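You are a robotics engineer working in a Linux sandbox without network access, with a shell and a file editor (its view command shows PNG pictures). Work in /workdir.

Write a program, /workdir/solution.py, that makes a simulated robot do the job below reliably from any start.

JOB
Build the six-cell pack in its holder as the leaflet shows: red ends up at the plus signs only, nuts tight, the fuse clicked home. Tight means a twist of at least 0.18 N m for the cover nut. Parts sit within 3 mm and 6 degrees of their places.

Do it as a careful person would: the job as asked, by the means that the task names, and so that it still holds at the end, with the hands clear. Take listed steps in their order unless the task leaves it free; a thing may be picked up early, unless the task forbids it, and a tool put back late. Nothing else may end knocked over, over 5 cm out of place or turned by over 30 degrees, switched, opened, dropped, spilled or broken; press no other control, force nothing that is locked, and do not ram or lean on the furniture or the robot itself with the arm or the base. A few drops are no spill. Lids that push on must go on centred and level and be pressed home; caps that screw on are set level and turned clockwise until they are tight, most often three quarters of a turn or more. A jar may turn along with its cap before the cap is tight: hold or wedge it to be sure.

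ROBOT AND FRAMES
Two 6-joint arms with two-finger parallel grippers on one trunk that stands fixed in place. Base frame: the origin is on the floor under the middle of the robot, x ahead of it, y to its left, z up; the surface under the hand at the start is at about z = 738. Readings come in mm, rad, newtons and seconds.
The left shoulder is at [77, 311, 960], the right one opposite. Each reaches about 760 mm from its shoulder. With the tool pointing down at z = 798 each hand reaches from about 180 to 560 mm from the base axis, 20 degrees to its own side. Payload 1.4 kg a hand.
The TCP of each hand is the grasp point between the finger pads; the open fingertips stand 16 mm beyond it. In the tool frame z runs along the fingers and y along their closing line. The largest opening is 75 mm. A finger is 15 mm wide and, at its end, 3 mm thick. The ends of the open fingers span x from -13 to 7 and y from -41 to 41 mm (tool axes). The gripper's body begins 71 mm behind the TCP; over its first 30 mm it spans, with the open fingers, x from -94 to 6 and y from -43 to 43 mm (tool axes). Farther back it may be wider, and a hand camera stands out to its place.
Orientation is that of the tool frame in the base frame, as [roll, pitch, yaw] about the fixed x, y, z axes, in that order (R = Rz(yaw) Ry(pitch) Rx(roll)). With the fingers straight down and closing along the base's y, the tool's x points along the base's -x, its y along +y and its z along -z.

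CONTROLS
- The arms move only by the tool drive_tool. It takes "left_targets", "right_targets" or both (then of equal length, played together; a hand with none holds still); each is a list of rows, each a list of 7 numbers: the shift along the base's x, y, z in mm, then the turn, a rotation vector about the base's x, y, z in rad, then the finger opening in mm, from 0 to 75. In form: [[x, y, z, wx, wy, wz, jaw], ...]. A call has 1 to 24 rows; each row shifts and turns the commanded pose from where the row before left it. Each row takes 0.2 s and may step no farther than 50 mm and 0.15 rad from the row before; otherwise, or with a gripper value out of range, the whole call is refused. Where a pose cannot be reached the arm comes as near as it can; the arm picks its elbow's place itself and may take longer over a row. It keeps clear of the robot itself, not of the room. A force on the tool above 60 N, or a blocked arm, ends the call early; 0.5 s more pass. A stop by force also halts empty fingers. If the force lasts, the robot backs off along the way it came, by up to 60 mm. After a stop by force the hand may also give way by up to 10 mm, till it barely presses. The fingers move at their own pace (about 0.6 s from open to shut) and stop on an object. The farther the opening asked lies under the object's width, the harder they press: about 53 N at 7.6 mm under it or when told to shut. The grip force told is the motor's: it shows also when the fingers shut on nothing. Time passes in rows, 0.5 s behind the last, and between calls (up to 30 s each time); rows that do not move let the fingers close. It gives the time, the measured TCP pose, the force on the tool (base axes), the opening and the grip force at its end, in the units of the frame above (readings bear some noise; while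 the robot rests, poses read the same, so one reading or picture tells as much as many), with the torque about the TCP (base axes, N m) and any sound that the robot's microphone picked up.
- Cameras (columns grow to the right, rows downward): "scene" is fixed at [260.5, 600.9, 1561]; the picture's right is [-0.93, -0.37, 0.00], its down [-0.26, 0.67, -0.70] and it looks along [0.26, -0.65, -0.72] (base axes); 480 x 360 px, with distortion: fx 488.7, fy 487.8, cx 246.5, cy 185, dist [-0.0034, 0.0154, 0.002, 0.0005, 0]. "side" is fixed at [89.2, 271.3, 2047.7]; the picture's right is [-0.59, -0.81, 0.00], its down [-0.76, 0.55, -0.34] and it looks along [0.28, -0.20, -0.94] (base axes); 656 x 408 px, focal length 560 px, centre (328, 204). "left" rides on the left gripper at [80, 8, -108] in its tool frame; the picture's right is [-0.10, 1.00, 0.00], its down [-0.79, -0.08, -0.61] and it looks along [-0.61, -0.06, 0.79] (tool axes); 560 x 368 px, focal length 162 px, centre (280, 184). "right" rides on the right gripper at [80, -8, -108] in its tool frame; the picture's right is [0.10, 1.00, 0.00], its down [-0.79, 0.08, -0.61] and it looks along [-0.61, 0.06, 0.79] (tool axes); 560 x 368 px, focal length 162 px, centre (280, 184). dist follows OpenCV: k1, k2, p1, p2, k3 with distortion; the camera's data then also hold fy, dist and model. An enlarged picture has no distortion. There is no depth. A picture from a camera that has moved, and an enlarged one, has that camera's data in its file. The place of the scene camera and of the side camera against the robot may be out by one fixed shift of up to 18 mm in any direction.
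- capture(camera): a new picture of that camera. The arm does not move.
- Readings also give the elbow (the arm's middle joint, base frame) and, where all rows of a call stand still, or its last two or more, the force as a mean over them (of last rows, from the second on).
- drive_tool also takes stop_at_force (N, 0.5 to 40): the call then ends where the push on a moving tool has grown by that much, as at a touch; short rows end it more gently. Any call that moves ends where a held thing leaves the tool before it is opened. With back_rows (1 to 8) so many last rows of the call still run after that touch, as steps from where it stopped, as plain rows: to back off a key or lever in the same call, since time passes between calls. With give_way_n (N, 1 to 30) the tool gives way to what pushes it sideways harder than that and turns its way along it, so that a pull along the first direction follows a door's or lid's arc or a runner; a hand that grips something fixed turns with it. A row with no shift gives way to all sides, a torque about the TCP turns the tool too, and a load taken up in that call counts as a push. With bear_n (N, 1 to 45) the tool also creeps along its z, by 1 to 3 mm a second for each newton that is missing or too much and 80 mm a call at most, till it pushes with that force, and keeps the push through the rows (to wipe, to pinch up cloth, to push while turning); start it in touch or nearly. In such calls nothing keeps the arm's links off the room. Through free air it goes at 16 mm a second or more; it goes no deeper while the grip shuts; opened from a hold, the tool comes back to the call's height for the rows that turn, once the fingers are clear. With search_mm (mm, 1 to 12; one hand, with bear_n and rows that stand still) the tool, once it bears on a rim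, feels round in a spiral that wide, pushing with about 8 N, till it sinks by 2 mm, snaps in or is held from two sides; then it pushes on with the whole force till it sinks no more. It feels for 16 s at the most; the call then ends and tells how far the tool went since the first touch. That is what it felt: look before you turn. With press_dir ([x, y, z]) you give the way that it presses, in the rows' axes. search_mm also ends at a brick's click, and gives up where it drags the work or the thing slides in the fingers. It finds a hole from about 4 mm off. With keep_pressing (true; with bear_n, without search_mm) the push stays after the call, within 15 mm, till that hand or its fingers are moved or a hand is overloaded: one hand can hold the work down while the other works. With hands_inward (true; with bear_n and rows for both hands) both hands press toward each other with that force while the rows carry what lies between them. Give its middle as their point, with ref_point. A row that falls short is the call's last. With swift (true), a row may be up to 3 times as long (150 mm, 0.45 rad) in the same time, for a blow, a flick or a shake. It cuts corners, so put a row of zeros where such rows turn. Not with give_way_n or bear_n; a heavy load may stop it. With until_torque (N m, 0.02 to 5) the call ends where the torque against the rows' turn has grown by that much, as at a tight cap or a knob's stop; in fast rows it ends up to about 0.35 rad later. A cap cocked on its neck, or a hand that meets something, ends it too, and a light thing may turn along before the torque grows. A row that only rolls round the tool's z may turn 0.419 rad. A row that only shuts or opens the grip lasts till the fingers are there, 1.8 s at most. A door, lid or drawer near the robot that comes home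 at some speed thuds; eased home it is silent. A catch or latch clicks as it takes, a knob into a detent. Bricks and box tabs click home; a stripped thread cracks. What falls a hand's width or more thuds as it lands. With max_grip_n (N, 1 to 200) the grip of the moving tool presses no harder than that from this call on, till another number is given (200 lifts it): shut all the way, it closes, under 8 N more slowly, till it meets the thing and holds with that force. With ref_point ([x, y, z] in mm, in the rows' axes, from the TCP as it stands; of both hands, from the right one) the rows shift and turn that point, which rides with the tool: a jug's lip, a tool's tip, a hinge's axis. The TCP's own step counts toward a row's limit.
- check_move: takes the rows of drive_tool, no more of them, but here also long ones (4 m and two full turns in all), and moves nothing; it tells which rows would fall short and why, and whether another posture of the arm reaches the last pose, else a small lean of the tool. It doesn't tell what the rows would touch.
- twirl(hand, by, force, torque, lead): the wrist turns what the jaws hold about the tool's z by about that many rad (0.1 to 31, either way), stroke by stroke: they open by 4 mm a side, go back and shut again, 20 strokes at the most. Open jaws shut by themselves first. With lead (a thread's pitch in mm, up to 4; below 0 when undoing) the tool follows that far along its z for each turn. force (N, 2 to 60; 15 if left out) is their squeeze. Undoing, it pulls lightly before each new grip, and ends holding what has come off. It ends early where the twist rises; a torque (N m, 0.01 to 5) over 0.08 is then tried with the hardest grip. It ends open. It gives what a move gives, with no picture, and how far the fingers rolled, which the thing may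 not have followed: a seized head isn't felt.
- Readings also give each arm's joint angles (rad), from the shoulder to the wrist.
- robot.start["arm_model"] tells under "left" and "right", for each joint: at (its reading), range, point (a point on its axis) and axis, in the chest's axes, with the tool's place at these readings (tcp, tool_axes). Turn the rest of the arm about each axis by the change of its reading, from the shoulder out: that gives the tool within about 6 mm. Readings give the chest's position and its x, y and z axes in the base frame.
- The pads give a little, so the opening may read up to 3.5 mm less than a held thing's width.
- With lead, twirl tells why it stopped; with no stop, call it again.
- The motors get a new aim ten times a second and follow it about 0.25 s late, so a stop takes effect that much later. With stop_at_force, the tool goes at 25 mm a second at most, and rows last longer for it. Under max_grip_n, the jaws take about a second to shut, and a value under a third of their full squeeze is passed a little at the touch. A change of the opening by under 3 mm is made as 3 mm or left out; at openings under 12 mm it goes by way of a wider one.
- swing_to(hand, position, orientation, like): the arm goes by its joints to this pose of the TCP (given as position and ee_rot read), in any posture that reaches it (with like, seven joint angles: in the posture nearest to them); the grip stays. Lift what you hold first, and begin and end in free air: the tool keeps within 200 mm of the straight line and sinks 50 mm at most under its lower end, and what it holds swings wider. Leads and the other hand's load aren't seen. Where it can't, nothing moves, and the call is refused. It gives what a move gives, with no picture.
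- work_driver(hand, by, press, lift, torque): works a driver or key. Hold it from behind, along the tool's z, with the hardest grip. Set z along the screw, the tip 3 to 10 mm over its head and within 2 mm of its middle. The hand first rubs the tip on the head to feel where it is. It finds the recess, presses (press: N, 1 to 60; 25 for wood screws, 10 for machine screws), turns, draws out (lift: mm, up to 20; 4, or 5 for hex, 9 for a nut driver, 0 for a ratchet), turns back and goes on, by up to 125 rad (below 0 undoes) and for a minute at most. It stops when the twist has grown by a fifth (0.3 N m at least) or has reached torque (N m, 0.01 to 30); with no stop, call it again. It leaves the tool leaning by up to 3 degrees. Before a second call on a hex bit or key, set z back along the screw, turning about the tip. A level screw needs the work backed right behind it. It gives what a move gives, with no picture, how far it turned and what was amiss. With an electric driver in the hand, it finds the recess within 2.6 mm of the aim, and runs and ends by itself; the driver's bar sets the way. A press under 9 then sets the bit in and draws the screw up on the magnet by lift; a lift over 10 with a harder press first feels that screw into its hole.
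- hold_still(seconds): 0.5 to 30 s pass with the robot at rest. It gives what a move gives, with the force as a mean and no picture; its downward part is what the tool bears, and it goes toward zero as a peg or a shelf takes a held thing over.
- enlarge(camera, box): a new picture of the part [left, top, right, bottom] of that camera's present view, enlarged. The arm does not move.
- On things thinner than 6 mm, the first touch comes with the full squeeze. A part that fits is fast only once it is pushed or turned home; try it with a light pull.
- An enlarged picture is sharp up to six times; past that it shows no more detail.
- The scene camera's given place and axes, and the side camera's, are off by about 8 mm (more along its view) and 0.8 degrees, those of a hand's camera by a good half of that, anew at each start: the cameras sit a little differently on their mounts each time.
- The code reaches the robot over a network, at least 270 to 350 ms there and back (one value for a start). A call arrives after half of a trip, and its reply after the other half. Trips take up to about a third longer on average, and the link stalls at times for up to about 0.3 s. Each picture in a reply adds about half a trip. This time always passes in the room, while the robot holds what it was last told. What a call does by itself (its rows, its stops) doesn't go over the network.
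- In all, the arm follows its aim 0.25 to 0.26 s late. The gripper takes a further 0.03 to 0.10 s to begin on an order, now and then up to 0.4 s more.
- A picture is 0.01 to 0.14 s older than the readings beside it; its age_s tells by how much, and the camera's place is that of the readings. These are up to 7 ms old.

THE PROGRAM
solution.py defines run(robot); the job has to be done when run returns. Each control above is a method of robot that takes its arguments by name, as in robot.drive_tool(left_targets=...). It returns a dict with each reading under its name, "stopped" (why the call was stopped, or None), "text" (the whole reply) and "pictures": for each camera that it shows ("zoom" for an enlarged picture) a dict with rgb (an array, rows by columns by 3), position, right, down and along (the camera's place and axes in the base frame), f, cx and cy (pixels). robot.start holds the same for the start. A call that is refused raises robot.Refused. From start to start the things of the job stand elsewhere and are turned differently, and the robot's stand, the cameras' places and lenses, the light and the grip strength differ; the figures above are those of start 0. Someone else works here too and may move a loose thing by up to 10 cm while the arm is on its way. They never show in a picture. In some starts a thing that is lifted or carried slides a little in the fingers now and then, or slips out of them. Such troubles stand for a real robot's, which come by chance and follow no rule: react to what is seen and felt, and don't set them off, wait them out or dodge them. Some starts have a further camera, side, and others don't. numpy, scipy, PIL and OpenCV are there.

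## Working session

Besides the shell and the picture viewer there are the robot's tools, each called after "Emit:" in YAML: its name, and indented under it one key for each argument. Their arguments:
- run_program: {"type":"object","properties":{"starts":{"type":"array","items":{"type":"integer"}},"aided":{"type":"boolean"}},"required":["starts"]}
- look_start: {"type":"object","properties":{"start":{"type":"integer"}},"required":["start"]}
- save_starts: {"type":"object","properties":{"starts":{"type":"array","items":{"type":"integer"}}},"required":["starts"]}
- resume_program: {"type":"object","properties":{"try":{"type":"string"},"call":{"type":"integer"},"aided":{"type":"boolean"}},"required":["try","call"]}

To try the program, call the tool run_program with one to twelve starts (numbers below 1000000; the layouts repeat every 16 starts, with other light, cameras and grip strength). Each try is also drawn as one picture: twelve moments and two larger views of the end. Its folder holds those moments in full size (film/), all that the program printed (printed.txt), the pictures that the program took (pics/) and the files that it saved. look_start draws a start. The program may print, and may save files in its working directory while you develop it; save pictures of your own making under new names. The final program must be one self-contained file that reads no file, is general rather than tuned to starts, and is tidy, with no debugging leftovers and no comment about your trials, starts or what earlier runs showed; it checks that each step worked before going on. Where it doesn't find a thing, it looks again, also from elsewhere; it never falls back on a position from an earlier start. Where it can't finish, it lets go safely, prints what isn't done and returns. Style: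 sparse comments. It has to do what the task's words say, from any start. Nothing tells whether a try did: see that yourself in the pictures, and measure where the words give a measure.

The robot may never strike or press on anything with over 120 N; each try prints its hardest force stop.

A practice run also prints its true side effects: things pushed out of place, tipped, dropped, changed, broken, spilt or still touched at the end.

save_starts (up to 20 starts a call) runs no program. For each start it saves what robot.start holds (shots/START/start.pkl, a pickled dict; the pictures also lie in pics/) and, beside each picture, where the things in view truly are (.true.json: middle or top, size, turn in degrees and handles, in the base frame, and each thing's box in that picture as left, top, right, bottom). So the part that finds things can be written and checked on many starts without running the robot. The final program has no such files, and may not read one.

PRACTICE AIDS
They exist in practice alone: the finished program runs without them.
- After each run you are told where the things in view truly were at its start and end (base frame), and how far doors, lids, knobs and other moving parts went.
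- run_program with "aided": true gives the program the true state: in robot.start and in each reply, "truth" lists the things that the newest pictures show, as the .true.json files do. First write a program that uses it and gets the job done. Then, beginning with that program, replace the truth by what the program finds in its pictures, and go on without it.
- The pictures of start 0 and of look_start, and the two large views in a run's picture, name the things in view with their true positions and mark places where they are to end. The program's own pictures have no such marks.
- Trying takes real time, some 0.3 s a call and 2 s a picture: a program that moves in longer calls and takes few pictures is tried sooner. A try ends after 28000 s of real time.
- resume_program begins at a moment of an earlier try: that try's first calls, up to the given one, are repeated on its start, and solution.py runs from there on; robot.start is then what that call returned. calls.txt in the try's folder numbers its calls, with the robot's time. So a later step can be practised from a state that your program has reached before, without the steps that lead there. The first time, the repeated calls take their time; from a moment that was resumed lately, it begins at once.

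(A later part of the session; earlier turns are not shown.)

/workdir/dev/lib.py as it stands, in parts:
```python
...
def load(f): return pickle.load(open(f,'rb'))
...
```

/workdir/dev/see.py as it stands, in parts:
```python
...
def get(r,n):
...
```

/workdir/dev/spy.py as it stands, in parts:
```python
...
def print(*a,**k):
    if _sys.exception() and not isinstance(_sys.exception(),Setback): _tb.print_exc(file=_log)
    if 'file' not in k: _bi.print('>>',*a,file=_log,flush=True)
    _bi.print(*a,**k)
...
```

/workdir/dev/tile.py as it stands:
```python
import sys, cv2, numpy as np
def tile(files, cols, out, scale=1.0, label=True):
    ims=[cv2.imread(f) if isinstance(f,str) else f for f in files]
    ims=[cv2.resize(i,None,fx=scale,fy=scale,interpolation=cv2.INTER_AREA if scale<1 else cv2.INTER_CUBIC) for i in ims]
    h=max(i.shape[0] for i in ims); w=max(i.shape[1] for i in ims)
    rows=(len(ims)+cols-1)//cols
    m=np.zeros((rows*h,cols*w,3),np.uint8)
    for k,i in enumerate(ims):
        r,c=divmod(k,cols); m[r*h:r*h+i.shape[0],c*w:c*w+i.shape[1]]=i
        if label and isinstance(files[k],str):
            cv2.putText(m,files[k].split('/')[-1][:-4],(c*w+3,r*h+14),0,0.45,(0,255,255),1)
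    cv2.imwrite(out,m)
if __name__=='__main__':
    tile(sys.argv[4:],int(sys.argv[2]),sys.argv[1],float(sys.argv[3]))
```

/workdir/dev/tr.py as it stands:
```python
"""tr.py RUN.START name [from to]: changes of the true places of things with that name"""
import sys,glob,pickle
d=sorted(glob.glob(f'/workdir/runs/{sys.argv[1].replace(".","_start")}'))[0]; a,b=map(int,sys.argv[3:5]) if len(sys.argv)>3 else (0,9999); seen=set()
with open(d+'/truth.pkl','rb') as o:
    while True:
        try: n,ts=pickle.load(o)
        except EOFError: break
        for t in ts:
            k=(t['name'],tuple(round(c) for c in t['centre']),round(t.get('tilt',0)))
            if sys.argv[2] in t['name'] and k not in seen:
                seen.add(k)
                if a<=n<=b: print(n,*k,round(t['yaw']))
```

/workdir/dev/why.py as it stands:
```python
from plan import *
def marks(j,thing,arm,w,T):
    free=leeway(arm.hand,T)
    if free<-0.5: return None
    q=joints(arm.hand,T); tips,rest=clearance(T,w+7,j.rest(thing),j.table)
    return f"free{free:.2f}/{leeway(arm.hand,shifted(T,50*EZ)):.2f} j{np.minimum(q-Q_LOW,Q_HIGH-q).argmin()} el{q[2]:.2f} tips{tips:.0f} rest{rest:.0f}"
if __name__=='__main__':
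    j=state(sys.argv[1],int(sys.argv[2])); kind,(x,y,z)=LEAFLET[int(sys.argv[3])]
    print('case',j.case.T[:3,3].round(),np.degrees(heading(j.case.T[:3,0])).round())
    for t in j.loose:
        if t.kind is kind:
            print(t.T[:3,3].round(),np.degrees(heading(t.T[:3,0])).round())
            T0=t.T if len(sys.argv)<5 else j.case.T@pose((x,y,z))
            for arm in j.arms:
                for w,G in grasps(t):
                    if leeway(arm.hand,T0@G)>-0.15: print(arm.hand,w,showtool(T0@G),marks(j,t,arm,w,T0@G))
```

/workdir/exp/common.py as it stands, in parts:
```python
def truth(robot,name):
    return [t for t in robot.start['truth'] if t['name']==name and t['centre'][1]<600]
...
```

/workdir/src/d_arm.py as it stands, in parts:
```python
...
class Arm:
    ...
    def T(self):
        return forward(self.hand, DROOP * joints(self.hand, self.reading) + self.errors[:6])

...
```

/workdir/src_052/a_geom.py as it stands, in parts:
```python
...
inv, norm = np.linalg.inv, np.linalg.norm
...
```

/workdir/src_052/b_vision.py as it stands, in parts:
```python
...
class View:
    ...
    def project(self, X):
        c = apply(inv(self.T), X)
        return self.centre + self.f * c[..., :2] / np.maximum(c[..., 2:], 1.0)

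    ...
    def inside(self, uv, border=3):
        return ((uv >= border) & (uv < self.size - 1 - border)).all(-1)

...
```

```bash
cd /workdir/dev && python why.py 053.211 10 10; cat plan.py; ls ../runs/053_start211/v | head -8; python - <<'E'
from see import *
ims=[]
for n in sorted(int(os.path.basename(f)[:4]) for f in glob.glob('/workdir/runs/053_start211/v/*.png')):
    v=get('053.211',n); p=np.array([508,187,738.]); uv=v.project(p[None])[0]
    if v.inside(uv[None])[0]:
        sc=v.f[0]/norm(v.T[:3,3]-p); 
        if 40*sc<uv[0]<v.size[0]-40*sc and 30*sc<uv[1]<v.size[1]-30*sc: ims.append((sc,n,uv,v))
print([(round(a,1),n) for a,n,_,_ in ims])
out=[]
for sc,n,uv,v in sorted(ims,key=lambda x:-x[0])[:3]+ims[:1]:
    c=cv2.getRectSubPix(v.rgb[:,:,::-1].copy(),(int(160*sc),int(120*sc)),tuple(uv)); out.append(cv2.resize(c,(560,420),interpolation=cv2.INTER_CUBIC)[::-1,::-1])
cv2.imwrite('/workdir/out/a.png',np.vstack([np.hstack(out[:2]),np.hstack(out[2:4])]))
E
```

```text
case [532.  71. 742.] -90.0
[508. 186. 737.] 152.0
left 29 [515 196 750] y-118 t-31 free0.37/0.26 j3 el0.98 tips-13 rest-21
left 29 [515 196 750] y-118 t-26 free0.35/0.24 j3 el0.97 tips-7 rest-23
left 29 [516 197 751] y-118 t-21 free0.33/0.21 j3 el0.94 tips-8 rest-25
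left 29 [516 198 751] y-118 t-16 free0.30/0.18 j3 el0.91 tips-12 rest-25
left 29 [517 198 750] y-118 t-11 free0.26/0.14 j3 el0.87 tips-15 rest-26
left 29 [517 199 750] y-118 t-6 free0.22/0.09 j3 el0.82 tips-13 rest-24
left 29 [517 200 750] y-118 t-1 free0.18/0.04 j3 el0.76 tips-8 rest-21
left 29 [518 200 750] y-118 t4 free0.12/-0.03 j3 el0.69 tips-3 rest-27
left 29 [518 201 750] y-118 t9 free0.04/-0.09 j2 el0.59 tips1 rest-21
left 29 [518 202 751] y-118 t14 free-0.02/-0.11 j2 el0.53 tips1 rest-18
left 29 [518 202 751] y-118 t19 free-0.04/-0.14 j3 el0.53 tips1 rest-13
left 29 [519 203 751] y-118 t24 free-0.07/-0.16 j3 el0.53 tips1 rest-8
left 29 [519 204 750] y-118 t29 free-0.10/-0.19 j3 el0.53 tips1 rest-0
left 29 [519 204 750] y-118 t34 free-0.14/-0.23 j3 el0.53 tips1 rest7
left 29 [518 202 750] y62 t-39 free-0.13/-0.22 j3 el0.53 tips-8 rest-15
left 29 [518 202 750] y62 t-34 free-0.10/-0.19 j3 el0.53 tips-4 rest-10
left 29 [518 201 750] y62 t-29 free-0.07/-0.16 j3 el0.53 tips0 rest-12
left 29 [518 200 751] y62 t-24 free-0.04/-0.13 j3 el0.53 tips1 rest-8
left 29 [517 200 751] y62 t-19 free-0.02/-0.11 j2 el0.53 tips1 rest1
left 29 [517 199 751] y62 t-14 free-0.02/-0.09 j2 el0.53 tips1 rest8
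left 29 [517 198 750] y62 t-9 free-0.02/-0.07 j2 el0.53 tips1 rest3
left 29 [516 198 750] y62 t-4 free-0.02/-0.05 j2 el0.53 tips1 rest-3
left 29 [516 197 750] y62 t1 free-0.02/-0.03 j2 el0.53 tips1 rest-3
left 29 [515 196 750] y62 t6 free-0.02/-0.02 j2 el0.53 tips1 rest-4
left 29 [515 196 750] y62 t11 free0.05/-0.02 j2 el0.60 tips1 rest-8
left 29 [515 195 751] y62 t16 free0.14/0.04 j2 el0.69 tips1 rest-7
left 29 [514 195 751] y62 t21 free0.21/0.09 j2 el0.76 tips1 rest-4
left 29 [514 194 750] y62 t26 free0.27/0.14 j2 el0.82 tips1 rest-9
left 29 [513 194 750] y62 t31 free0.31/0.17 j3 el0.87 tips1 rest-10
left 29 [513 193 750] y62 t36 free0.33/0.20 j3 el0.91 tips1 rest-15
left 29 [513 193 749] y62 t41 free0.35/0.23 j3 el0.94 tips1 rest-22
left 29 [512 193 749] y62 t46 free0.37/0.25 j3 el0.96 tips-1 rest-26
left 29 [512 192 748] y62 t51 free0.37/0.26 j3 el0.98 tips-3 rest-19
left 29 [512 192 747] y62 t56 free0.37/0.26 j3 el0.98 tips-6 rest-21
left 29 [511 192 746] y62 t61 free0.35/0.25 j3 el0.98 tips-8 rest-33
left 29 [511 192 745] y62 t66 free0.32/0.22 j3 el0.96 tips-9 rest-44
left 29 [511 188 750] y-118 t-31 free0.35/0.25 j3 el0.97 tips-13 rest-23
left 29 [511 188 750] y-118 t-26 free0.34/0.23 j3 el0.96 tips-9 rest-24
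left 29 [512 189 751] y-118 t-21 free0.32/0.20 j3 el0.94 tips-11 rest-27
left 29 [512 190 751] y-118 t-16 free0.29/0.17 j3 el0.91 tips-13 rest-23
left 29 [512 190 750] y-118 t-11 free0.26/0.14 j3 el0.88 tips-16 rest-26
left 29 [513 191 750] y-118 t-6 free0.23/0.09 j3 el0.83 tips-20 rest-27
left 29 [513 192 750] y-118 t-1 free0.18/0.05 j3 el0.78 tips-16 rest-24
left 29 [513 192 750] y-118 t4 free0.13/-0.01 j3 el0.71 tips-11 rest-25
left 29 [514 193 750] y-118 t9 free0.06/-0.09 j3 el0.63 tips-6 rest-21
left 29 [514 194 751] y-118 t14 free-0.02/-0.11 j2 el0.53 tips-1 rest-21
left 29 [514 194 751] y-118 t19 free-0.04/-0.13 j3 el0.53 tips-1 rest-16
left 29 [514 195 751] y-118 t24 free-0.06/-0.16 j3 el0.53 tips-1 rest-11
left 29 [515 196 750] y-118 t29 free-0.09/-0.19 j3 el0.53 tips-1 rest-5
left 29 [515 196 750] y-118 t34 free-0.13/-0.22 j3 el0.53 tips-1 rest2
left 29 [514 194 750] y62 t-39 free-0.13/-0.21 j3 el0.53 tips-5 rest-14
left 29 [514 194 750] y62 t-34 free-0.09/-0.18 j3 el0.53 tips-2 rest-11
left 29 [514 193 750] y62 t-29 free-0.06/-0.16 j3 el0.53 tips-2 rest-12
left 29 [513 192 751] y62 t-24 free-0.04/-0.13 j3 el0.53 tips-2 rest-8
left 29 [513 192 751] y62 t-19 free-0.02/-0.11 j2 el0.53 tips-2 rest1
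left 29 [513 191 751] y62 t-14 free-0.02/-0.09 j2 el0.53 tips-2 rest6
left 29 [512 190 750] y62 t-9 free-0.02/-0.07 j2 el0.53 tips-2 rest1
left 29 [512 190 750] y62 t-4 free-0.02/-0.05 j2 el0.53 tips-2 rest-3
left 29 [512 189 750] y62 t1 free-0.02/-0.03 j2 el0.53 tips-2 rest2
left 29 [511 188 750] y62 t6 free-0.02/-0.02 j2 el0.53 tips-1 rest-3
left 29 [511 188 750] y62 t11 free0.09/-0.02 j2 el0.64 tips-1 rest-8
left 29 [511 187 751] y62 t16 free0.17/0.05 j2 el0.72 tips-1 rest-4
left 29 [510 187 751] y62 t21 free0.23/0.09 j2 el0.78 tips-1 rest-10
left 29 [510 186 750] y62 t26 free0.27/0.13 j3 el0.83 tips-1 rest-12
left 29 [509 186 750] y62 t31 free0.30/0.16 j3 el0.87 tips-1 rest-12
left 29 [509 185 750] y62 t36 free0.32/0.19 j3 el0.90 tips-4 rest-17
left 29 [509 185 749] y62 t41 free0.33/0.21 j3 el0.93 tips-6 rest-23
left 29 [508 185 749] y62 t46 free0.34/0.22 j3 el0.95 tips-6 rest-24
left 29 [508 184 748] y62 t51 free0.34/0.23 j3 el0.96 tips-6 rest-21
left 29 [508 184 747] y62 t56 free0.33/0.22 j3 el0.96 tips-9 rest-21
left 29 [507 184 746] y62 t61 free0.31/0.21 j3 el0.95 tips-14 rest-33
left 29 [507 184 745] y62 t66 free0.26/0.17 j3 el0.92 tips-15 rest-44
left 31.7 [519 186 747] y-27 t-30 free-0.13/-0.21 j3 el0.53 tips-7 rest-21
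left 31.7 [518 186 747] y-27 t-25 free-0.07/-0.15 j3 el0.53 tips-7 rest-21
left 31.7 [517 187 747] y-27 t-20 free-0.02/-0.09 j2 el0.53 tips-7 rest-20
left 31.7 [517 187 747] y-27 t-15 free-0.02/-0.02 j2 el0.53 tips-6 rest-20
left 31.7 [516 187 747] y-27 t-10 free-0.02/-0.02 j2 el0.53 tips-6 rest-21
left 31.7 [515 188 747] y-27 t-5 free-0.02/-0.02 j2 el0.53 tips-6 rest-21
left 31.7 [515 188 746] y-27 t0 free0.26/0.19 j2 el0.81 tips-3 rest-20
left 31.7 [514 188 747] y-27 t5 free0.50/0.44 j2 el1.05 tips-3 rest-14
left 31.7 [513 189 747] y-27 t10 free0.69/0.64 j2 el1.24 tips-3 rest-12
left 31.7 [513 189 747] y-27 t15 free0.85/0.80 j2 el1.40 tips-3 rest-11
left 31.7 [512 189 747] y-27 t20 free0.99/0.95 j2 el1.54 tips-2 rest-9
left 31.7 [512 190 747] y-27 t25 free1.12/1.09 j2 el1.67 tips-1 rest-4
left 31.7 [511 190 747] y-27 t30 free1.24/1.21 j2 el1.79 tips-2 rest3
left 31.7 [511 190 747] y-27 t35 free1.15/1.18 j2 el1.90 tips-2 rest7
left 31.7 [510 190 746] y-27 t40 free1.06/1.07 j2 el2.00 tips-1 rest10
left 31.7 [510 190 746] y-27 t45 free0.97/0.98 j2 el2.09 tips-1 rest7
left 31.7 [509 191 745] y-27 t50 free0.89/0.89 j2 el2.16 tips-1 rest-5
left 31.7 [509 191 744] y-27 t55 free0.76/0.81 j3 el2.23 tips-2 rest-18
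left 31.7 [507 192 747] y-27 t-30 free-0.13/-0.21 j3 el0.53 tips-6 rest-21
left 31.7 [506 193 747] y-27 t-25 free-0.07/-0.15 j3 el0.53 tips-7 rest-21
left 31.7 [505 193 747] y-27 t-20 free-0.02/-0.09 j2 el0.53 tips-7 rest-20
left 31.7 [505 193 747] y-27 t-15 free-0.02/-0.02 j2 el0.53 tips-5 rest-21
left 31.7 [504 194 747] y-27 t-10 free-0.02/-0.02 j2 el0.53 tips-3 rest-21
left 31.7 [503 194 747] y-27 t-5 free0.15/0.06 j2 el0.70 tips-3 rest-20
left 31.7 [503 194 747] y-27 t0 free0.42/0.36 j2 el0.97 tips-3 rest-19
left 31.7 [502 195 747] y-27 t5 free0.62/0.55 j2 el1.17 tips-3 rest-13
left 31.7 [501 195 747] y-27 t10 free0.79/0.71 j2 el1.34 tips-3 rest-11
left 31.7 [501 195 747] y-27 t15 free0.94/0.87 j2 el1.49 tips-3 rest-11
left 31.7 [500 196 747] y-27 t20 free1.07/1.02 j2 el1.62 tips-3 rest-6
left 31.7 [500 196 747] y-27 t25 free1.20/1.16 j2 el1.75 tips-3 rest2
left 31.7 [499 196 747] y-27 t30 free1.19/1.23 j2 el1.86 tips-3 rest8
left 31.7 [499 196 747] y-27 t35 free1.09/1.11 j2 el1.97 tips-3 rest13
left 31.7 [498 197 746] y-27 t40 free0.99/1.01 j2 el2.06 tips-4 rest15
left 31.7 [498 197 746] y-27 t45 free0.91/0.92 j2 el2.15 tips-4 rest7
left 31.7 [497 197 745] y-27 t50 free0.83/0.83 j2 el2.22 tips-5 rest-5
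left 31.7 [497 197 744] y-27 t55 free0.73/0.75 j3 el2.29 tips-5 rest-18
right 29 [518 200 751] y62 t-24 free-0.10/-0.17 j3 el0.53 tips1 rest-8
right 29 [517 200 751] y62 t-19 free-0.04/-0.10 j3 el0.53 tips1 rest1
right 29 [517 199 751] y62 t-14 free-0.02/-0.03 j2 el0.53 tips1 rest8
right 29 [517 198 750] y62 t-9 free-0.02/-0.02 j2 el0.53 tips1 rest3
right 29 [516 198 750] y62 t-4 free-0.02/-0.02 j2 el0.53 tips1 rest-3
right 29 [516 197 750] y62 t1 free-0.02/-0.02 j2 el0.53 tips1 rest-3
right 29 [515 196 750] y62 t6 free-0.02/-0.02 j2 el0.53 tips1 rest-4
right 29 [515 196 750] y62 t11 free-0.02/-0.02 j2 el0.53 tips1 rest-8
right 29 [515 195 751] y62 t16 free-0.02/-0.02 j2 el0.53 tips1 rest-7
right 29 [514 195 751] y62 t21 free-0.02/-0.02 j2 el0.53 tips1 rest-4
right 29 [514 194 750] y62 t26 free-0.02/-0.02 j2 el0.53 tips1 rest-9
right 29 [513 194 750] y62 t31 free-0.02/-0.02 j2 el0.53 tips1 rest-10
right 29 [513 193 750] y62 t36 free-0.02/-0.02 j2 el0.53 tips1 rest-15
right 29 [513 193 749] y62 t41 free-0.02/-0.02 j2 el0.53 tips1 rest-22
right 29 [512 193 749] y62 t46 free-0.02/-0.02 j2 el0.53 tips-1 rest-26
right 29 [512 192 748] y62 t51 free0.06/0.07 j2 el0.61 tips-3 rest-19
right 29 [512 192 747] y62 t56 free0.31/0.33 j2 el0.86 tips-6 rest-21
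right 29 [511 192 746] y62 t61 free0.46/0.50 j2 el1.01 tips-8 rest-33
right 29 [511 192 745] y62 t66 free0.57/0.62 j2 el1.12 tips-9 rest-44
right 29 [513 192 751] y62 t-24 free-0.10/-0.17 j3 el0.53 tips-2 rest-8
right 29 [513 192 751] y62 t-19 free-0.04/-0.10 j3 el0.53 tips-2 rest1
right 29 [513 191 751] y62 t-14 free-0.02/-0.03 j2 el0.53 tips-2 rest6
right 29 [512 190 750] y62 t-9 free-0.02/-0.02 j2 el0.53 tips-2 rest1
right 29 [512 190 750] y62 t-4 free-0.02/-0.02 j2 el0.53 tips-2 rest-3
right 29 [512 189 750] y62 t1 free-0.02/-0.02 j2 el0.53 tips-2 rest2
right 29 [511 188 750] y62 t6 free-0.02/-0.02 j2 el0.53 tips-1 rest-3
right 29 [511 188 750] y62 t11 free-0.02/-0.02 j2 el0.53 tips-1 rest-8
right 29 [511 187 751] y62 t16 free-0.02/-0.02 j2 el0.53 tips-1 rest-4
right 29 [510 187 751] y62 t21 free-0.02/-0.02 j2 el0.53 tips-1 rest-10
right 29 [510 186 750] y62 t26 free-0.02/-0.02 j2 el0.53 tips-1 rest-12
right 29 [509 186 750] y62 t31 free-0.02/-0.02 j2 el0.53 tips-1 rest-12
right 29 [509 185 750] y62 t36 free-0.02/-0.02 j2 el0.53 tips-4 rest-17
right 29 [509 185 749] y62 t41 free-0.02/-0.02 j2 el0.53 tips-6 rest-23
right 29 [508 185 749] y62 t46 free-0.02/-0.02 j2 el0.53 tips-6 rest-24
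right 29 [508 184 748] y62 t51 free0.21/0.21 j2 el0.76 tips-6 rest-21
right 29 [508 184 747] y62 t56 free0.40/0.43 j2 el0.95 tips-9 rest-21
right 29 [507 184 746] y62 t61 free0.54/0.58 j2 el1.09 tips-14 rest-33
right 29 [507 184 745] y62 t66 free0.64/0.69 j2 el1.19 tips-15 rest-44
right 31.7 [515 188 747] y153 t-20 free-0.02/-0.02 j2 el0.53 tips-4 rest8
right 31.7 [515 188 747] y153 t-15 free-0.02/-0.02 j2 el0.53 tips-3 rest17
right 31.7 [516 187 747] y153 t-10 free-0.02/-0.02 j2 el0.53 tips-3 rest15
right 31.7 [517 187 747] y153 t-5 free-0.02/-0.02 j2 el0.53 tips-3 rest12
right 31.7 [517 187 746] y153 t-0 free-0.02/-0.02 j2 el0.53 tips-3 rest6
right 31.7 [518 186 747] y153 t5 free-0.02/-0.02 j2 el0.53 tips-3 rest1
right 31.7 [519 186 747] y153 t10 free-0.02/-0.02 j2 el0.53 tips-2 rest-3
right 31.7 [519 186 747] y153 t15 free-0.02/-0.02 j2 el0.53 tips-3 rest-6
right 31.7 [520 185 747] y153 t20 free-0.02/-0.02 j2 el0.53 tips-2 rest-9
right 31.7 [520 185 747] y153 t25 free-0.02/-0.02 j2 el0.53 tips-2 rest-12
right 31.7 [521 185 747] y153 t30 free-0.02/-0.02 j2 el0.53 tips-2 rest-15
right 31.7 [521 185 747] y153 t35 free-0.02/-0.05 j2 el0.53 tips-1 rest-17
right 31.7 [522 184 746] y153 t40 free-0.02/-0.09 j2 el0.53 tips-1 rest-20
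right 31.7 [522 184 746] y153 t45 free-0.08/-0.15 j3 el0.53 tips-3 rest-18
right 31.7 [523 184 745] y153 t50 free-0.14/-0.20 j3 el0.53 tips-5 rest-17
right 31.7 [521 185 745] y-27 t-50 free-0.10/-0.17 j3 el0.53 tips-7 rest-28
right 31.7 [520 185 746] y-27 t-45 free-0.05/-0.11 j3 el0.53 tips-8 rest-19
right 31.7 [520 185 746] y-27 t-40 free-0.02/-0.07 j2 el0.53 tips-7 rest-20
right 31.7 [519 186 747] y-27 t-35 free-0.02/-0.02 j2 el0.53 tips-7 rest-21
right 31.7 [519 186 747] y-27 t-30 free-0.02/-0.02 j2 el0.53 tips-7 rest-21
right 31.7 [518 186 747] y-27 t-25 free-0.02/-0.02 j2 el0.53 tips-7 rest-21
right 31.7 [517 187 747] y-27 t-20 free-0.02/-0.02 j2 el0.53 tips-7 rest-20
right 31.7 [517 187 747] y-27 t-15 free-0.02/-0.02 j2 el0.53 tips-6 rest-20
right 31.7 [516 187 747] y-27 t-10 free-0.02/-0.02 j2 el0.53 tips-6 rest-21
right 31.7 [515 188 747] y-27 t-5 free-0.02/-0.02 j2 el0.53 tips-6 rest-21
right 31.7 [515 188 746] y-27 t0 free-0.02/-0.02 j2 el0.53 tips-3 rest-20
right 31.7 [514 188 747] y-27 t5 free-0.02/-0.02 j2 el0.53 tips-3 rest-14
right 31.7 [513 189 747] y-27 t10 free-0.02/-0.02 j2 el0.53 tips-3 rest-12
right 31.7 [513 189 747] y-27 t15 free-0.02/-0.02 j2 el0.53 tips-3 rest-11
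right 31.7 [512 189 747] y-27 t20 free-0.02/-0.02 j2 el0.53 tips-2 rest-9
right 31.7 [512 190 747] y-27 t25 free-0.02/-0.02 j2 el0.53 tips-1 rest-4
right 31.7 [511 190 747] y-27 t30 free-0.02/-0.02 j2 el0.53 tips-2 rest3
right 31.7 [511 190 747] y-27 t35 free-0.02/-0.02 j2 el0.53 tips-2 rest7
right 31.7 [510 190 746] y-27 t40 free-0.02/-0.02 j2 el0.53 tips-1 rest10
right 31.7 [510 190 746] y-27 t45 free-0.02/-0.02 j2 el0.53 tips-1 rest7
right 31.7 [509 191 745] y-27 t50 free-0.02/-0.02 j2 el0.53 tips-1 rest-5
right 31.7 [509 191 744] y-27 t55 free-0.02/-0.02 j2 el0.53 tips-2 rest-18
right 31.7 [503 194 747] y153 t-20 free-0.02/-0.02 j2 el0.53 tips-4 rest10
right 31.7 [503 194 747] y153 t-15 free-0.02/-0.02 j2 el0.53 tips-4 rest19
right 31.7 [504 194 747] y153 t-10 free-0.02/-0.02 j2 el0.53 tips-5 rest25
right 31.7 [505 193 747] y153 t-5 free-0.02/-0.02 j2 el0.53 tips-5 rest20
right 31.7 [505 193 747] y153 t-0 free-0.02/-0.02 j2 el0.53 tips-5 rest13
right 31.7 [506 193 747] y153 t5 free-0.02/-0.02 j2 el0.53 tips-5 rest11
right 31.7 [507 192 747] y153 t10 free-0.02/-0.02 j2 el0.53 tips-4 rest5
right 31.7 [507 192 747] y153 t15 free-0.02/-0.02 j2 el0.53 tips-3 rest0
right 31.7 [508 192 747] y153 t20 free-0.02/-0.02 j2 el0.53 tips-3 rest-3
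right 31.7 [508 191 747] y153 t25 free-0.02/-0.02 j2 el0.53 tips-3 rest-7
right 31.7 [509 191 747] y153 t30 free-0.02/-0.02 j2 el0.53 tips-3 rest-10
right 31.7 [509 191 747] y153 t35 free-0.02/-0.04 j2 el0.53 tips-3 rest-13
right 31.7 [510 191 746] y153 t40 free-0.02/-0.08 j2 el0.53 tips-3 rest-16
right 31.7 [510 190 746] y153 t45 free-0.06/-0.13 j3 el0.53 tips-3 rest-19
right 31.7 [511 190 745] y153 t50 free-0.12/-0.19 j3 el0.53 tips-3 rest-20
right 31.7 [509 191 745] y-27 t-50 free-0.09/-0.15 j3 el0.53 tips-8 rest-28
right 31.7 [508 191 746] y-27 t-45 free-0.03/-0.10 j3 el0.53 tips-8 rest-21
right 31.7 [508 192 746] y-27 t-40 free-0.02/-0.06 j2 el0.53 tips-6 rest-21
right 31.7 [507 192 747] y-27 t-35 free-0.02/-0.02 j2 el0.53 tips-6 rest-21
right 31.7 [507 192 747] y-27 t-30 free-0.02/-0.02 j2 el0.53 tips-6 rest-21
right 31.7 [506 193 747] y-27 t-25 free-0.02/-0.02 j2 el0.53 tips-7 rest-21
right 31.7 [505 193 747] y-27 t-20 free-0.02/-0.02 j2 el0.53 tips-7 rest-20
right 31.7 [505 193 747] y-27 t-15 free-0.02/-0.02 j2 el0.53 tips-5 rest-21
right 31.7 [504 194 747] y-27 t-10 free-0.02/-0.02 j2 el0.53 tips-3 rest-21
right 31.7 [503 194 747] y-27 t-5 free-0.02/-0.02 j2 el0.53 tips-3 rest-20
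right 31.7 [503 194 747] y-27 t0 free-0.02/-0.02 j2 el0.53 tips-3 rest-19
right 31.7 [502 195 747] y-27 t5 free-0.02/-0.02 j2 el0.53 tips-3 rest-13
right 31.7 [501 195 747] y-27 t10 free-0.02/-0.02 j2 el0.53 tips-3 rest-11
right 31.7 [501 195 747] y-27 t15 free-0.02/-0.02 j2 el0.53 tips-3 rest-11
right 31.7 [500 196 747] y-27 t20 free-0.02/-0.02 j2 el0.53 tips-3 rest-6
right 31.7 [500 196 747] y-27 t25 free-0.02/-0.02 j2 el0.53 tips-3 rest2
right 31.7 [499 196 747] y-27 t30 free-0.02/-0.02 j2 el0.53 tips-3 rest8
right 31.7 [499 196 747] y-27 t35 free-0.02/-0.02 j2 el0.53 tips-3 rest13
right 31.7 [498 197 746] y-27 t40 free-0.02/-0.02 j2 el0.53 tips-4 rest15
right 31.7 [498 197 746] y-27 t45 free-0.02/-0.02 j2 el0.53 tips-4 rest7
right 31.7 [497 197 745] y-27 t50 free-0.02/-0.02 j2 el0.53 tips-5 rest-5
right 31.7 [497 197 744] y-27 t55 free-0.02/-0.02 j2 el0.53 tips-5 rest-18
"""plan.py RUN.START step... : dry run of the planner on a saved state"""
from see import *
KINDS={k.name:k for k in list(globals().values()) if isinstance(k,Kind)}
def showtool(T): return f"{np.round(T[:3,3]).astype(int)} y{np.degrees(heading(np.cross(T[:3,1],EZ))):.0f} t{np.degrees(np.arctan2(-T[2,0],-T[2,2])):.0f}"
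def sp(p): return p and f"{p.arm.hand} {p.ease:.2f} w{p.width}{' RELAY'*bool(p.then)} sw{np.degrees(p.swivel):.0f} x{apply(p.grasp,PINCH)[0]:.0f} {showtool(p.start@p.grasp)} -> {showtool(p.goal@p.grasp)}"
def state(r,n):
    d=load(f'{run_dir(r)}/state{n}.pkl') if '.' in r else dict(load('/workdir/dev/layouts.pkl')[int(r)],arms=[])
    class R: start=load('/workdir/shots/0/start.pkl')
    j=Job(R); j.table=d['table']; j.built,j.loose=([Thing(KINDS[k],T) for k,T in d[key]] for key in('built','loose'))
    for a,x in zip(j.arms,d['arms']): a.__dict__.update(x)
    return j
def dry(j,n,quiet=False):
    kind,(x,y,z)=LEAFLET[n]; got=[]
    def pick(t,p): got.append(t); quiet or print('  ',n,t.kind.name,sp(p)); p.arm.held=t; p.arm.hold=inv(p.grasp)
    def down(a,T): a.held.T=T
    j.pick,j.set_down,j.travel=pick,down,lambda *a:0
    p=j.fetch(kind,[j.case.T@pose((x,y,FUSE_SEAT if kind is PLUG_FUSE else WAYS[kind].stop))@S for S in kind.turns]); t=got[-1]; j.loose.remove(t); j.built.append(t); t.T=j.case.T@pose((x,y,z)); return p,len(got)
if __name__=='__main__':
    for n in map(int,sys.argv[2:]): t=time.time(); dry(state(sys.argv[1],n),n); print(f'{time.time()-t:.1f}s')
0008.pkl
0008.png
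0014.pkl
0014.png
0016.fits
0016.pkl
0016.png
0019.fits
[(np.float64(1.0), 8), (np.float64(0.7), 14), (np.float64(1.1), 23), (np.float64(1.2), 33), (np.float64(1.2), 40), (np.float64(0.7), 42), (np.float64(1.1), 90), (np.float64(1.2), 92), (np.float64(1.2), 94), (np.float64(1.2), 96), (np.float64(1.3), 98), (np.float64(1.3), 100), (np.float64(1.2), 102), (np.float64(1.4), 106), (np.float64(1.0), 250), (np.float64(1.0), 253), (np.float64(1.1), 256), (np.float64(1.1), 259), (np.float64(1.1), 262), (np.float64(1.1), 265), (np.float64(1.1), 268), (np.float64(1.1), 271), (np.float64(1.1), 274), (np.float64(1.1), 277), (np.float64(0.6), 296), (np.float64(1.2), 299), (np.float64(0.9), 301), (np.float64(0.9), 304), (np.float64(1.0), 307), (np.float64(1.0), 310), (np.float64(1.0), 313), (np.float64(1.0), 316), (np.float64(1.0), 319), (np.float64(1.0), 322), (np.float64(1.0), 325), (np.float64(1.0), 328), (np.float64(1.0), 331), (np.float64(1.1), 335), (np.float64(1.2), 336), (np.float64(0.9), 356), (np.float64(1.1), 378), (np.float64(1.1), 380), (np.float64(1.1), 406), (np.float64(1.1), 408), (np.float64(1.1), 430), (np.float64(1.1), 432), (np.float64(1.1), 454), (np.float64(1.1), 456), (np.float64(1.1), 470), (np.float64(1.1), 472), (np.float64(1.1), 478), (np.float64(1.1), 480), (np.float64(1.1), 486), (np.float64(1.1), 504), (np.float64(1.4), 526), (np.float64(1.4), 528), (np.float64(1.3), 557), (np.float64(1.3), 559), (np.float64(1.3), 582), (np.float64(1.3), 584), (np.float64(1.3), 606), (np.float64(1.3), 608), (np.float64(1.3), 618), (np.float64(1.3), 620), (np.float64(1.3), 626), (np.float64(1.0), 642), (np.float64(0.7), 648), (np.float64(1.0), 661), (np.float64(0.7), 667), (np.float64(1.0), 680), (np.float64(0.7), 686), (np.float64(1.0), 699), (np.float64(0.7), 705), (np.float64(1.0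), 718), (np.float64(0.7), 724), (np.float64(1.0), 737), (np.float64(0.7), 743), (np.float64(1.0), 756), (np.float64(0.7), 762)]
```

View /workdir/out/a.png

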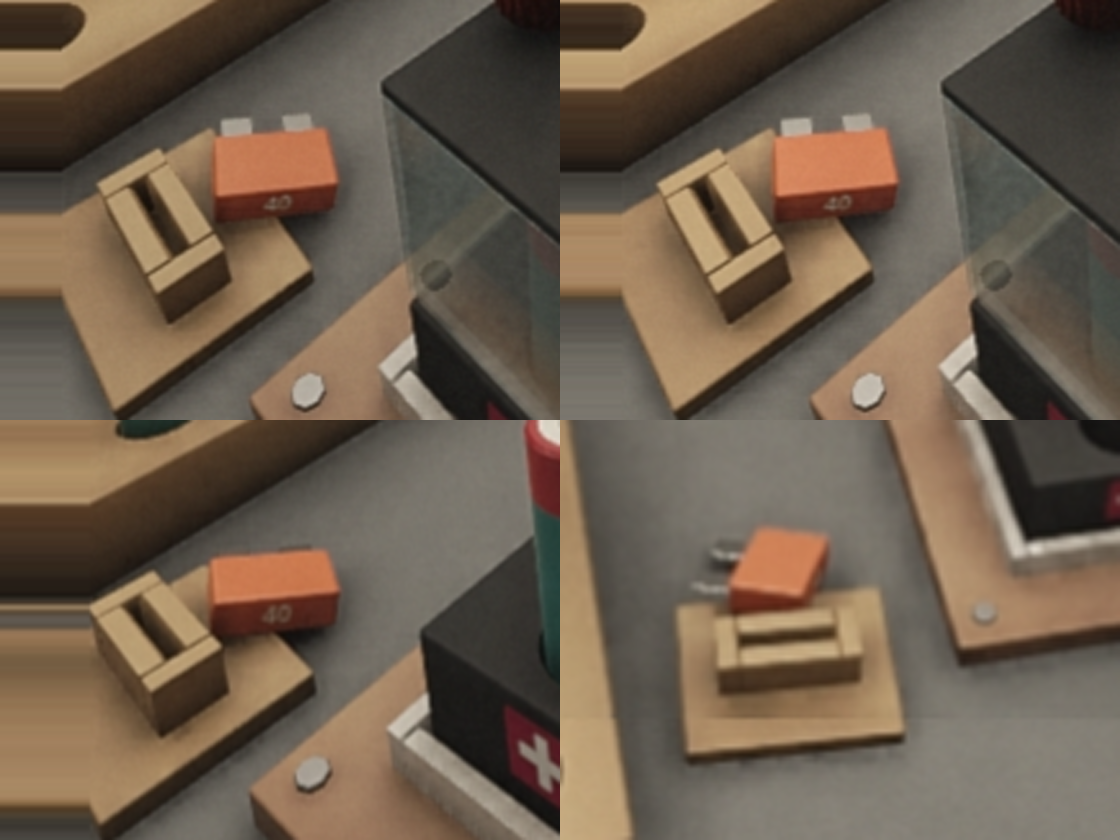

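```bash
cd /workdir/dev; python - <<'E'
from lib import *
import collections,json
L=collections.defaultdict(lambda: collections.defaultdict(list))
def add(s,tr):
    f=[t for t in tr if 'plug' in t['name']]
    if f: L[s%16][tuple(int(round(x/4)*4) for x in f[0]['middle'])].append(s)
seen=set()
for d in sorted(glob.glob('/workdir/runs/0[3-5]*_*')):
    s=int(d.split('start')[1])
    if s in seen or not os.path.exists(d+'/truth.pkl'): continue
    with open(d+'/truth.pkl','rb') as o:
        for i in range(25):
            try: n,tr=pickle.load(o)
            except EOFError: break
            if any('plug' in t['name'] for t in tr) and n<40: add(s,tr); seen.add(s); break
for k in sorted(L): print(k,dict(L[k]))
E
for s in 033.19 037.51; do python lg.py $s | tr '\n' ' ' | grep -o "|10@.*" | cut -c1-200; grep -A16 -m1 "^SURVEY" ../runs/${s/./_start}/log.txt | grep -i fuse; done; cat allplan.py
```

```text
|10@622 via l1.1 l1.6    NOTE 700 heard: snap    709 >> The pack is built.  calls 709 real 1712.12 cpu 81.73 
      fuse block [486.1 196.  730.9] [ 0.   0.1 84.8] 
      fuse [517.9 202.3 737.1] [ 81.7  -0.6 -29.7] 
|10@626 via l0.8 l1.6    NOTE 732 heard: snap    739 >> The pack is built.  calls 739 real 1678.11 cpu 68.69 
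      fuse block [485.7 196.6 730.8] [-0.1  0.2 84.6] 
      fuse [519.3 202.3 737.7] [ 85.2  14.6 -27. ] 
from plan import *
for s in sys.argv[1:]:
    j=state(s,0); out=''; t=time.time()
    for n in range(11):
        try: p,k=dry(j,n,True); out+=f" {p.arm.hand[0]}{p.ease:.1f}/{showtool(p.goal@p.grasp).split('t')[1]}{'*'*(k-1)}"
        except Setback as e: out+=f' FAIL{n}'; break
    print(s,out,f'{time.time()-t:.0f}s',flush=True)Traceback (most recent call last):
  File "<stdin>", line 15, in <module>
  File "<stdin>", line 6, in add
KeyError: 'middle'
```

```bash
cd /workdir && python dev/lg.py 053.212 | cut -c1-200 | head -20; f(){ python dev/lg.py $1 $2 $3 -v | grep -v "^ @" | sed 's/ hold.*//; s/ M\[[^]]*\]//' | tr '\n' ' ' | sed 's/#/\n#/g' | cut -c1-175; echo; }; declare -f f > dev/f.sh; python dev/tr.py 053.212 "contact board" | tail -8;  python dev/tr.py 053.212 "cell case" | tail -4
```

```text
== 053_start212
 |0@42 l2.2 |1@71 l2.1 |2@105 via l1.9 l1.9 |3@162 l1.3
   172 >> red-down cell: stopped in row 5 (left hand): the held thing left the tool; the commanded pose is now the measured one
 l1.3 |4@274 l1.3
   276 >> red-down cell: the red-down cell is not as it was seen
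 l1.3
   336 >> red-down cell: the fingers missed the red-down cell
 l1.4
   358 >> red-down cell: the red-down cell is not as it was seen
 l1.3 |5@444 l1.3 |6@471 via l1.6 l1.6 |7@534 l1.1
   801 >> cover: the cover does not go in
 l1.4 |8@888 r1.6 |9@1023 l1.5 Traceback (most recent call last): Traceback (most recent call last): calls 1151 real 2443.19 cpu 163.82
777 contact board (506, 78, 825) 1 -84
875 contact board (507, 79, 824) 0 -84
951 contact board (508, 78, 824) 0 -84
964 contact board (508, 79, 824) 0 -84
1006 contact board (506, 79, 824) 1 -85
1083 contact board (505, 80, 825) 1 -85
1087 contact board (505, 80, 824) 1 -85
1099 contact board (505, 81, 825) 1 -85
1095 cell case (506, 76, 794) 1 -85
1099 cell case (506, 76, 795) 2 -85
1124 cell case (506, 76, 794) 0 -85
1136 cell case (507, 76, 794) 0 -85
```

```bash
cd /workdir && . dev/f.sh; f 053.212 534 801 | sed 's/feed<insert //; s/ w[0-9.]*\/[0-9]*//' | cut -c1-150 | head -75; cat dev/tr.py
```

```text
== 053_start212  RISE contact board -0.05 STEP 7 call 534 t=821/796 cpu 98 PICK cover left ease 1.14 w32.7 sw0 x0 from [620.2 165.4 807.8] y-51 t45 to
#535 r cross<park n22 [250 -400 950] y-10 t-0 miss[2.4 -0.1 0.4] F[0 0 0]  
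#536 l cross<travel n13 [620.1 165.4 862.1] y-51 t45 miss[2 -0.7 5.8] F[6 0 1]  
#538 l pick<fetch n3 [616 163.2 834.9] y-51 t45 miss[3.5 -1.3 7.4] F[-1 1 3]  
#539 l trim<pick n1 [616 163.2 834.9] y-51 t45 miss[-1.1 -0.1 -0.6] F[1 0 1]  
#541 l pick<fetch n3 [615.8 162.4 811.1] y-51 t45 miss[-0.8 0.2 0.8] F[2 0 1]  
#542 l pick<fetch grip 0 F[-2 0 1] 
#543 l pick<fetch n5 [615.8 162.4 851.1] y-51 t45 miss[-3.9 0.6 -10.4] F[-4 0 -2]  
#545 l cross<travel n21 [487.1 96.5 936.3] y8 t45 miss[-2.3 1.2 -2] F[1 -1 1]  
#546 r cross<watchers n20 [443.5 -78.6 965.3] y40 t45 miss[1.6 -1.8 1.3] F[-1 0 0]   GAUGE [-2.9 -3.7 113.5] [-0.5 -0.2 0.6] 
#550 l n5 [488.2 95.1 915.2] y8 t45 miss[0.2 0 -2.1] F[3 0 1]   GAUGE [-0 0.6 91.3] [-0.1 -0.1 -0.2] 
#553 l n2 [487.5 94.8 909.6] y8 t45 miss[0.8 0.4 -1.1] F[1 0 0]   GAUGE [0.7 -0 87.4] [0 -0.2 -0.3] 
#556 l n5 [487.5 95.2 893.6] y8 t45 miss[2.4 0.4 6.9] F[1 -1 2]   GAUGE [-0.1 3.4 80.1] [1.5 0.4 0.3] 
#559 l n2 [485.7 95.4 893.4] y8 t43 miss[3.7 0.8 7.2] F[-2 1 1]   GAUGE [0.7 1.2 80.7] [0.6 0.2 0.3] 
#562 l n1 [485.1 96.4 893.1] y8 t43 miss[5.9 -0 7.9] F[3 -3 3] {'load': -0.4}  GAUGE [0.8 2.7 80.6] [0.4 0.1 0.2] 
#565 l n1 [482.8 97 892.7] y7 t42 miss[7.8 -1 8.2] F[2 0 1] {'load': -0.8}  GAUGE [0.7 1.7 80.6] [0.3 0.3 0.1] 
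#568 l n1 [481.3 97.8 892.3] y7 t42 miss[8.7 -1.5 8.5] F[1 -1 4] {'load': -1.2}  GAUGE [0.8 1.1 80.9] [0 -0.1 -0.2] 
#571 l wiggle<feed n24 [481.3 97.8 892.3] y7 t42 miss[7.8 1.5 0.9] F[2 -2 -1] {'load': -1.2}  GAUGE [-2.6 -0.3 72.1] [-1.2 -0.6 -0.1] 
#574 l n2 [480.5 94.3 885.7] y7 t43 miss[6.7 2.4 2.3] F[1 1 1] {'load': -0.4}  GAUGE [-2.1 -0.2 67.3] [-0.2 -0.1 0.1] 
#577 l n4 [480.7 92.1 870.6] y7 t43 miss[6.7 2.5 3.9] F[1 1 1]   GAUGE [0.1 -0.5 53.5] [-0.2 0.1 -0.1] 
#580 l n2 [481 92.3 863.9] y7 t44 miss[6.6 2.5 4.8] F[1 1 0]   GAUGE [0.1 -0.6 47.9] [-0.3 0.1 -0.2] 
#583 l n1 [481.2 92.6 860.4] y8 t44 miss[6.2 2.1 3.9] F[0 0 1]   GAUGE [0.3 -0.2 43.7] [-0 -0.2 -0] 
#586 l n1 [481.3 92.7 859.5] y8 t44 miss[6.3 1.8 4.8] F[1 0 2]   GAUGE [0.3 0.4 43.7] [0.5 -0 -0] 
#589 l n1 [481.4 92.9 859.1] y8 t43 miss[6 1.3 4.9] F[2 0 1] {'load': -0.4}  GAUGE [0.3 0.1 43.7] [0.3 -0.1 0.1] 
#592 l n1 [481.6 93.2 858.7] y7 t43 miss[5.7 1.2 5.2] F[0 0 2] {'load': -0.8}  GAUGE [0.4 0 43.6] [0.2 -0.2 0.1] 
#595 l n1 [481.8 93.4 858.2] y7 t43 miss[5.5 0.9 5.5] F[-4 5 3] {'load': -1.2}  GAUGE [0.3 -0.2 43.7] [-0.1 -0.1 0.1] 
#598 l wiggle<feed n24 [481.8 93.4 858.2] y7 t43 miss[5.9 1 5.8] F[-1 0 2] {'load': -1.2}  GAUGE [0.2 -0.1 43.8] [-0.2 0.1 0] 
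#601 l wiggle<feed n24 [481.8 93.4 858.2] y7 t43 miss[6 1.2 5.8] F[-1 1 2] {'load': -1.2}  GAUGE [0.2 0 43.7] [-0.1 -0 0.1] 
#604 l insert<step n4 [481.8 93.4 872] y7 t43 miss[6.4 1.1 -2.9] F[1 1 -3]   GAUGE [-0.3 -0.8 47.4] [-1.2 0.3 -0.3] 
#608 l n2 [487.4 94.5 865.8] y8 t45 miss[-0.1 0.4 2.7] F[2 0 0]   GAUGE [-0 -0.1 47] [-0 -0.1 -0.1] 
#611 l n1 [487.6 94.4 863] y8 t45 miss[-0.3 0.3 4.2] F[1 2 -1]   GAUGE [-0 0.1 46.2] [0.2 -0.1 0.1] 
#614 l n1 [487.8 94.3 860.6] y8 t45 miss[-0.5 0.3 6.1] F[-3 4 0]   GAUGE [0 0.1 45.9] [0.3 -0.1 -0] 
#617 l n1 [488.1 94.3 858.5] y8 t44 miss[-1 0.3 6.9] F[-2 4 0]   GAUGE [0 0.1 45] [0.3 -0.1 0] 
#620 l n1 [488.3 94.3 857] y8 t44 miss[-0.9 0.2 7.5] F[2 0 0]   GAUGE [0.1 -0.2 43.8] [-0.1 0.2 -0.1] 
#623 l n1 [488.4 94.5 856] y8 t44 miss[-0.8 0.4 8.3] F[0 1 0]   GAUGE [0.2 -0.2 43.8] [-0 0.1 0] 
#626 l n1 [488.5 94.8 855.5] y8 t44 miss[-0.9 -0.2 8.5] F[-1 1 2] {'load': -0.4}  GAUGE [0.2 -0.1 43.8] [-0 0.1 0] 
#629 l n1 [488.6 95.2 855] y8 t44 miss[-1.1 -0.4 9] F[-1 2 1] {'load': -0.8}  GAUGE [0.2 -0.1 43.8] [0 0.1 0] 
#632 l n1 [488.7 95.5 854.5] y8 t44 miss[-1.2 -0.9 9.2] F[-2 2 1] {'load': -1.2}  GAUGE [0.3 -0.1 43.8] [-0 0 0.1] 
#635 l wiggle<feed n24 [488.7 95.5 854.5] y8 t44 miss[-1 -0.5 9.1] F[-1 1 3] {'load': -1.2}  GAUGE [0.3 0 43.6] [-0 -0.1 0.1] 
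#638 l wiggle<feed n24 [488.7 95.5 854.5] y8 t44 miss[-0.7 -0.3 9.4] F[1 0 2] {'load': -1.2}  GAUGE [0.3 0.3 43.6] [0.1 -0.1 0.1] 
#641 l insert<step n5 [488.7 95.5 872] y8 t44 miss[-0.2 0.3 -1.1] F[3 0 -2]   GAUGE [-0.3 -0.3 48.8] [-0.7 -0 0] 
#645 l n2 [488.7 94.8 866.9] y8 t45 miss[-1.1 -0.1 2.2] F[2 0 -1]   GAUGE [-0.3 -0.5 47.8] [-0.4 0 -0.2] 
#648 l n1 [489.6 93.9 863.6] y9 t45 miss[-2.1 0.7 3] F[-4 2 1]   GAUGE [0.1 -0.1 45.7] [0.3 0 -0] 
#651 l n1 [490.8 93.5 861.6] y9 t45 miss[-3.1 1.2 4.1] F[-4 4 0]   GAUGE [0.1 -0.1 45] [0 0.2 0] 
#654 l n1 [491.7 93.2 860] y9 t45 miss[-3.3 1.6 4.8] F[-4 3 0]   GAUGE [0.1 -0.1 43.9] [-0.1 0.3 0.1] 
#657 l n1 [492.4 93 859] y9 t45 miss[-4 1.5 5.9] F[2 -1 1]   GAUGE [0.2 0 43.8] [-0.2 0.1 0] 
#660 l n1 [492.9 92.7 858.5] y9 t45 miss[-4.3 2.1 6] F[0 1 3] {'load': -0.4}  GAUGE [0.2 0.2 43.8] [-0.1 0.1 0.1] 
#663 l n1 [493.4 92.4 858] y8 t45 miss[-4.7 2.7 6] F[-1 2 3] {'load': -0.8}  GAUGE [0.2 0.2 43.8] [-0.1 0.1 0.1] 
#666 l n1 [493.9 92.1 857.5] y8 t45 miss[-5.2 2.6 6.2] F[-4 3 3] {'load': -1.2}  GAUGE [0.2 0.4 43.7] [-0.1 0.1 0.2] 
#669 l wiggle<feed n24 [493.9 92.1 857.5] y8 t45 miss[-4.6 2.7 6.3] F[-2 2 3] {'load': -1.2}  GAUGE [0.2 1.2 43.7] [0.2 0 0.2] 
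#672 l wiggle<feed n24 [493.9 92.1 857.5] y8 t45 miss[-4.3 2.8 6.2] F[-2 2 3] {'load': -1.2}  GAUGE [0.2 1.7 43.7] [0.3 0 0.2] 
#675 l insert<step n4 [493.9 92.1 871.7] y8 t45 miss[-5.1 3.1 -4] F[0 0 -2]   GAUGE [-0 -0.3 45.6] [-0.8 0.2 -0.2] 
#679 l n2 [487.2 95.9 865.6] y8 t45 miss[0.9 -1.3 1.7] F[2 -1 -1]   GAUGE [0.3 0.1 45.8] [0.1 -0.1 0.1] 
#682 l n1 [486.5 96.7 863.5] y8 t45 miss[1.7 -1.7 2.7] F[1 -1 0]   GAUGE [0.3 0.1 44.9] [0.2 -0.2 0.1] 
#685 l n1 [485.7 97.4 861.9] y8 t45 miss[2.2 -2.1 4.3] F[2 -1 0]   GAUGE [0.3 -0.1 44.9] [0.2 -0.2 -0.2] 
#688 l n1 [485.3 98.1 860.3] y8 t44 miss[2.6 -2.2 4.5] F[2 -1 0]   GAUGE [0.4 -0.1 43.7] [0.4 -0.3 -0.2] 
#691 l n1 [485 98.9 859.5] y8 t44 miss[2.7 -2.8 6.6] F[0 1 -1]   GAUGE [0.3 -0.3 44.9] [0.2 -0.1 -0.2] 
#694 l n1 [484.8 99.6 857.9] y9 t44 miss[3 -3.4 8.1] F[2 -1 0]   GAUGE [0.2 -0.3 44.9] [0.2 -0.1 -0.2] 
#697 l n1 [484.4 100.3 856.4] y9 t44 miss[3.5 -5 9] F[-1 1 0]   GAUGE [0.1 -0 44.6] [0 -0.2 0.2] 
#700 l n1 [483.7 100.8 855] y9 t44 miss[4.4 -5.1 10.3] F[2 0 0]   GAUGE [0.1 0 44.2] [0.1 -0.2 0.2] 
#703 l n1 [483 101.4 853.9] y9 t44 miss[4.7 -6.3 10.4] F[-2 3 1]   GAUGE [0.1 -0 43.6] [0.2 -0.1 0.1] 
#706 l n1 [482.4 102 853.1] y8 t43 miss[5.6 -5.9 11.5] F[2 -1 0]   GAUGE [0 0.1 43.6] [0.2 -0.2 0.1] 
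#709 l n1 [481.8 102.4 852.7] y8 t43 miss[6.1 -6.5 11.7] F[1 -1 3] {'load': -0.4}  GAUGE [0 0.1 43.6] [0.2 -0.1 0.1] 
#712 l n1 [481.1 103 852.2] y8 t43 miss[7.1 -5.6 11.8] F[-2 2 2] {'load': -0.8}  GAUGE [0.1 0.1 43.7] [0.3 -0.2 0] 
#715 l n1 [480.6 103.4 851.9] y8 t43 miss[6.7 -7.9 11.9] F[-4 4 2] {'load': -1.2}  GAUGE [-0.2 -0.4 43.7] [-0 -0.1 -0.1] 
#718 l wiggle<feed n24 [480.6 103.4 851.9] y8 t43 miss[7.3 -6.9 12.1] F[0 1 1] {'load': -1.2}  GAUGE [-0.1 -0.3 43.7] [-0.1 -0.1 -0.1] 
#721 l wiggle<feed n24 [480.6 103.4 851.9] y8 t43 miss[7.7 -6.8 11.5] F[0 1 1] {'load': -1.2}  GAUGE [-0.5 0.7 43] [0.1 -0.1 -0.3] 
#724 l wiggle<feed n24 [480.6 103.4 851.9] y8 t43 miss[7.2 -5.8 8.7] F[1 0 0] {'load': -1.2}  GAUGE [-3 0.5 39.8] [-0.3 0.5 -0.4] 
#727 l n3 [479.3 101.4 842.3] y9 t43 miss[9.7 -4.4 14.7] F[3 0 0] {'load': -0.4}  GAUGE [-2.2 2.5 36.5] [0.5 -0.1 0.5] 
#730 l insert<step n8 [479.3 101.4 871.7] y9 t43 miss[6.7 -3.9 4.8] F[0 1 -2]   GAUGE [-3 -0.9 54.5] [-0.5 0.2 0.2] 
#734 l n3 [485.9 94 868.9] y8 t45 miss[1.3 1.3 6.3] F[2 1 0]   GAUGE [-0.9 0.6 54.4] [0.4 -0 0.3] 
#737 l n2 [485.3 92.3 861.8] y8 t45 miss[1.9 2.3 8.6] F[1 1 0]   GAUGE [-0.6 0.6 49.7] [0.7 0.2 0.5] 
#740 l n2 [484.9 91.4 857.5] y8 t44 miss[2.5 2.5 8.7] F[1 0 0]   GAUGE [0.2 -0 45.5] [0.2 0 0] 
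#743 l n1 [484.4 90.8 855.6] y8 t44 miss[2.5 3.2 9.6] F[1 0 1]   GAUGE [0.1 -0 44.6] [0.1 0.1 0] 
#746 l n1 [484 90.3 854.3] y8 t44 miss[3.5 3.4 10.2] F[2 1 0]   GAUGE [0.1 0 43.9] [0.2 0.1 0] 
"""tr.py RUN.START name [from to]: changes of the true places of things with that name"""
import sys,glob,pickle
d=sorted(glob.glob(f'/workdir/runs/{sys.argv[1].replace(".","_start")}'))[0]; a,b=map(int,sys.argv[3:5]) if len(sys.argv)>3 else (0,9999); seen=set()
with open(d+'/truth.pkl','rb') as o:
    while True:
        try: n,ts=pickle.load(o)
        except EOFError: break
        for t in ts:
            k=(t['name'],tuple(round(c) for c in t['centre']),round(t.get('tilt',0)))
            if sys.argv[2] in t['name'] and k not in seen:
                seen.add(k)
                if a<=n<=b: print(n,*k,round(t['yaw']))
```

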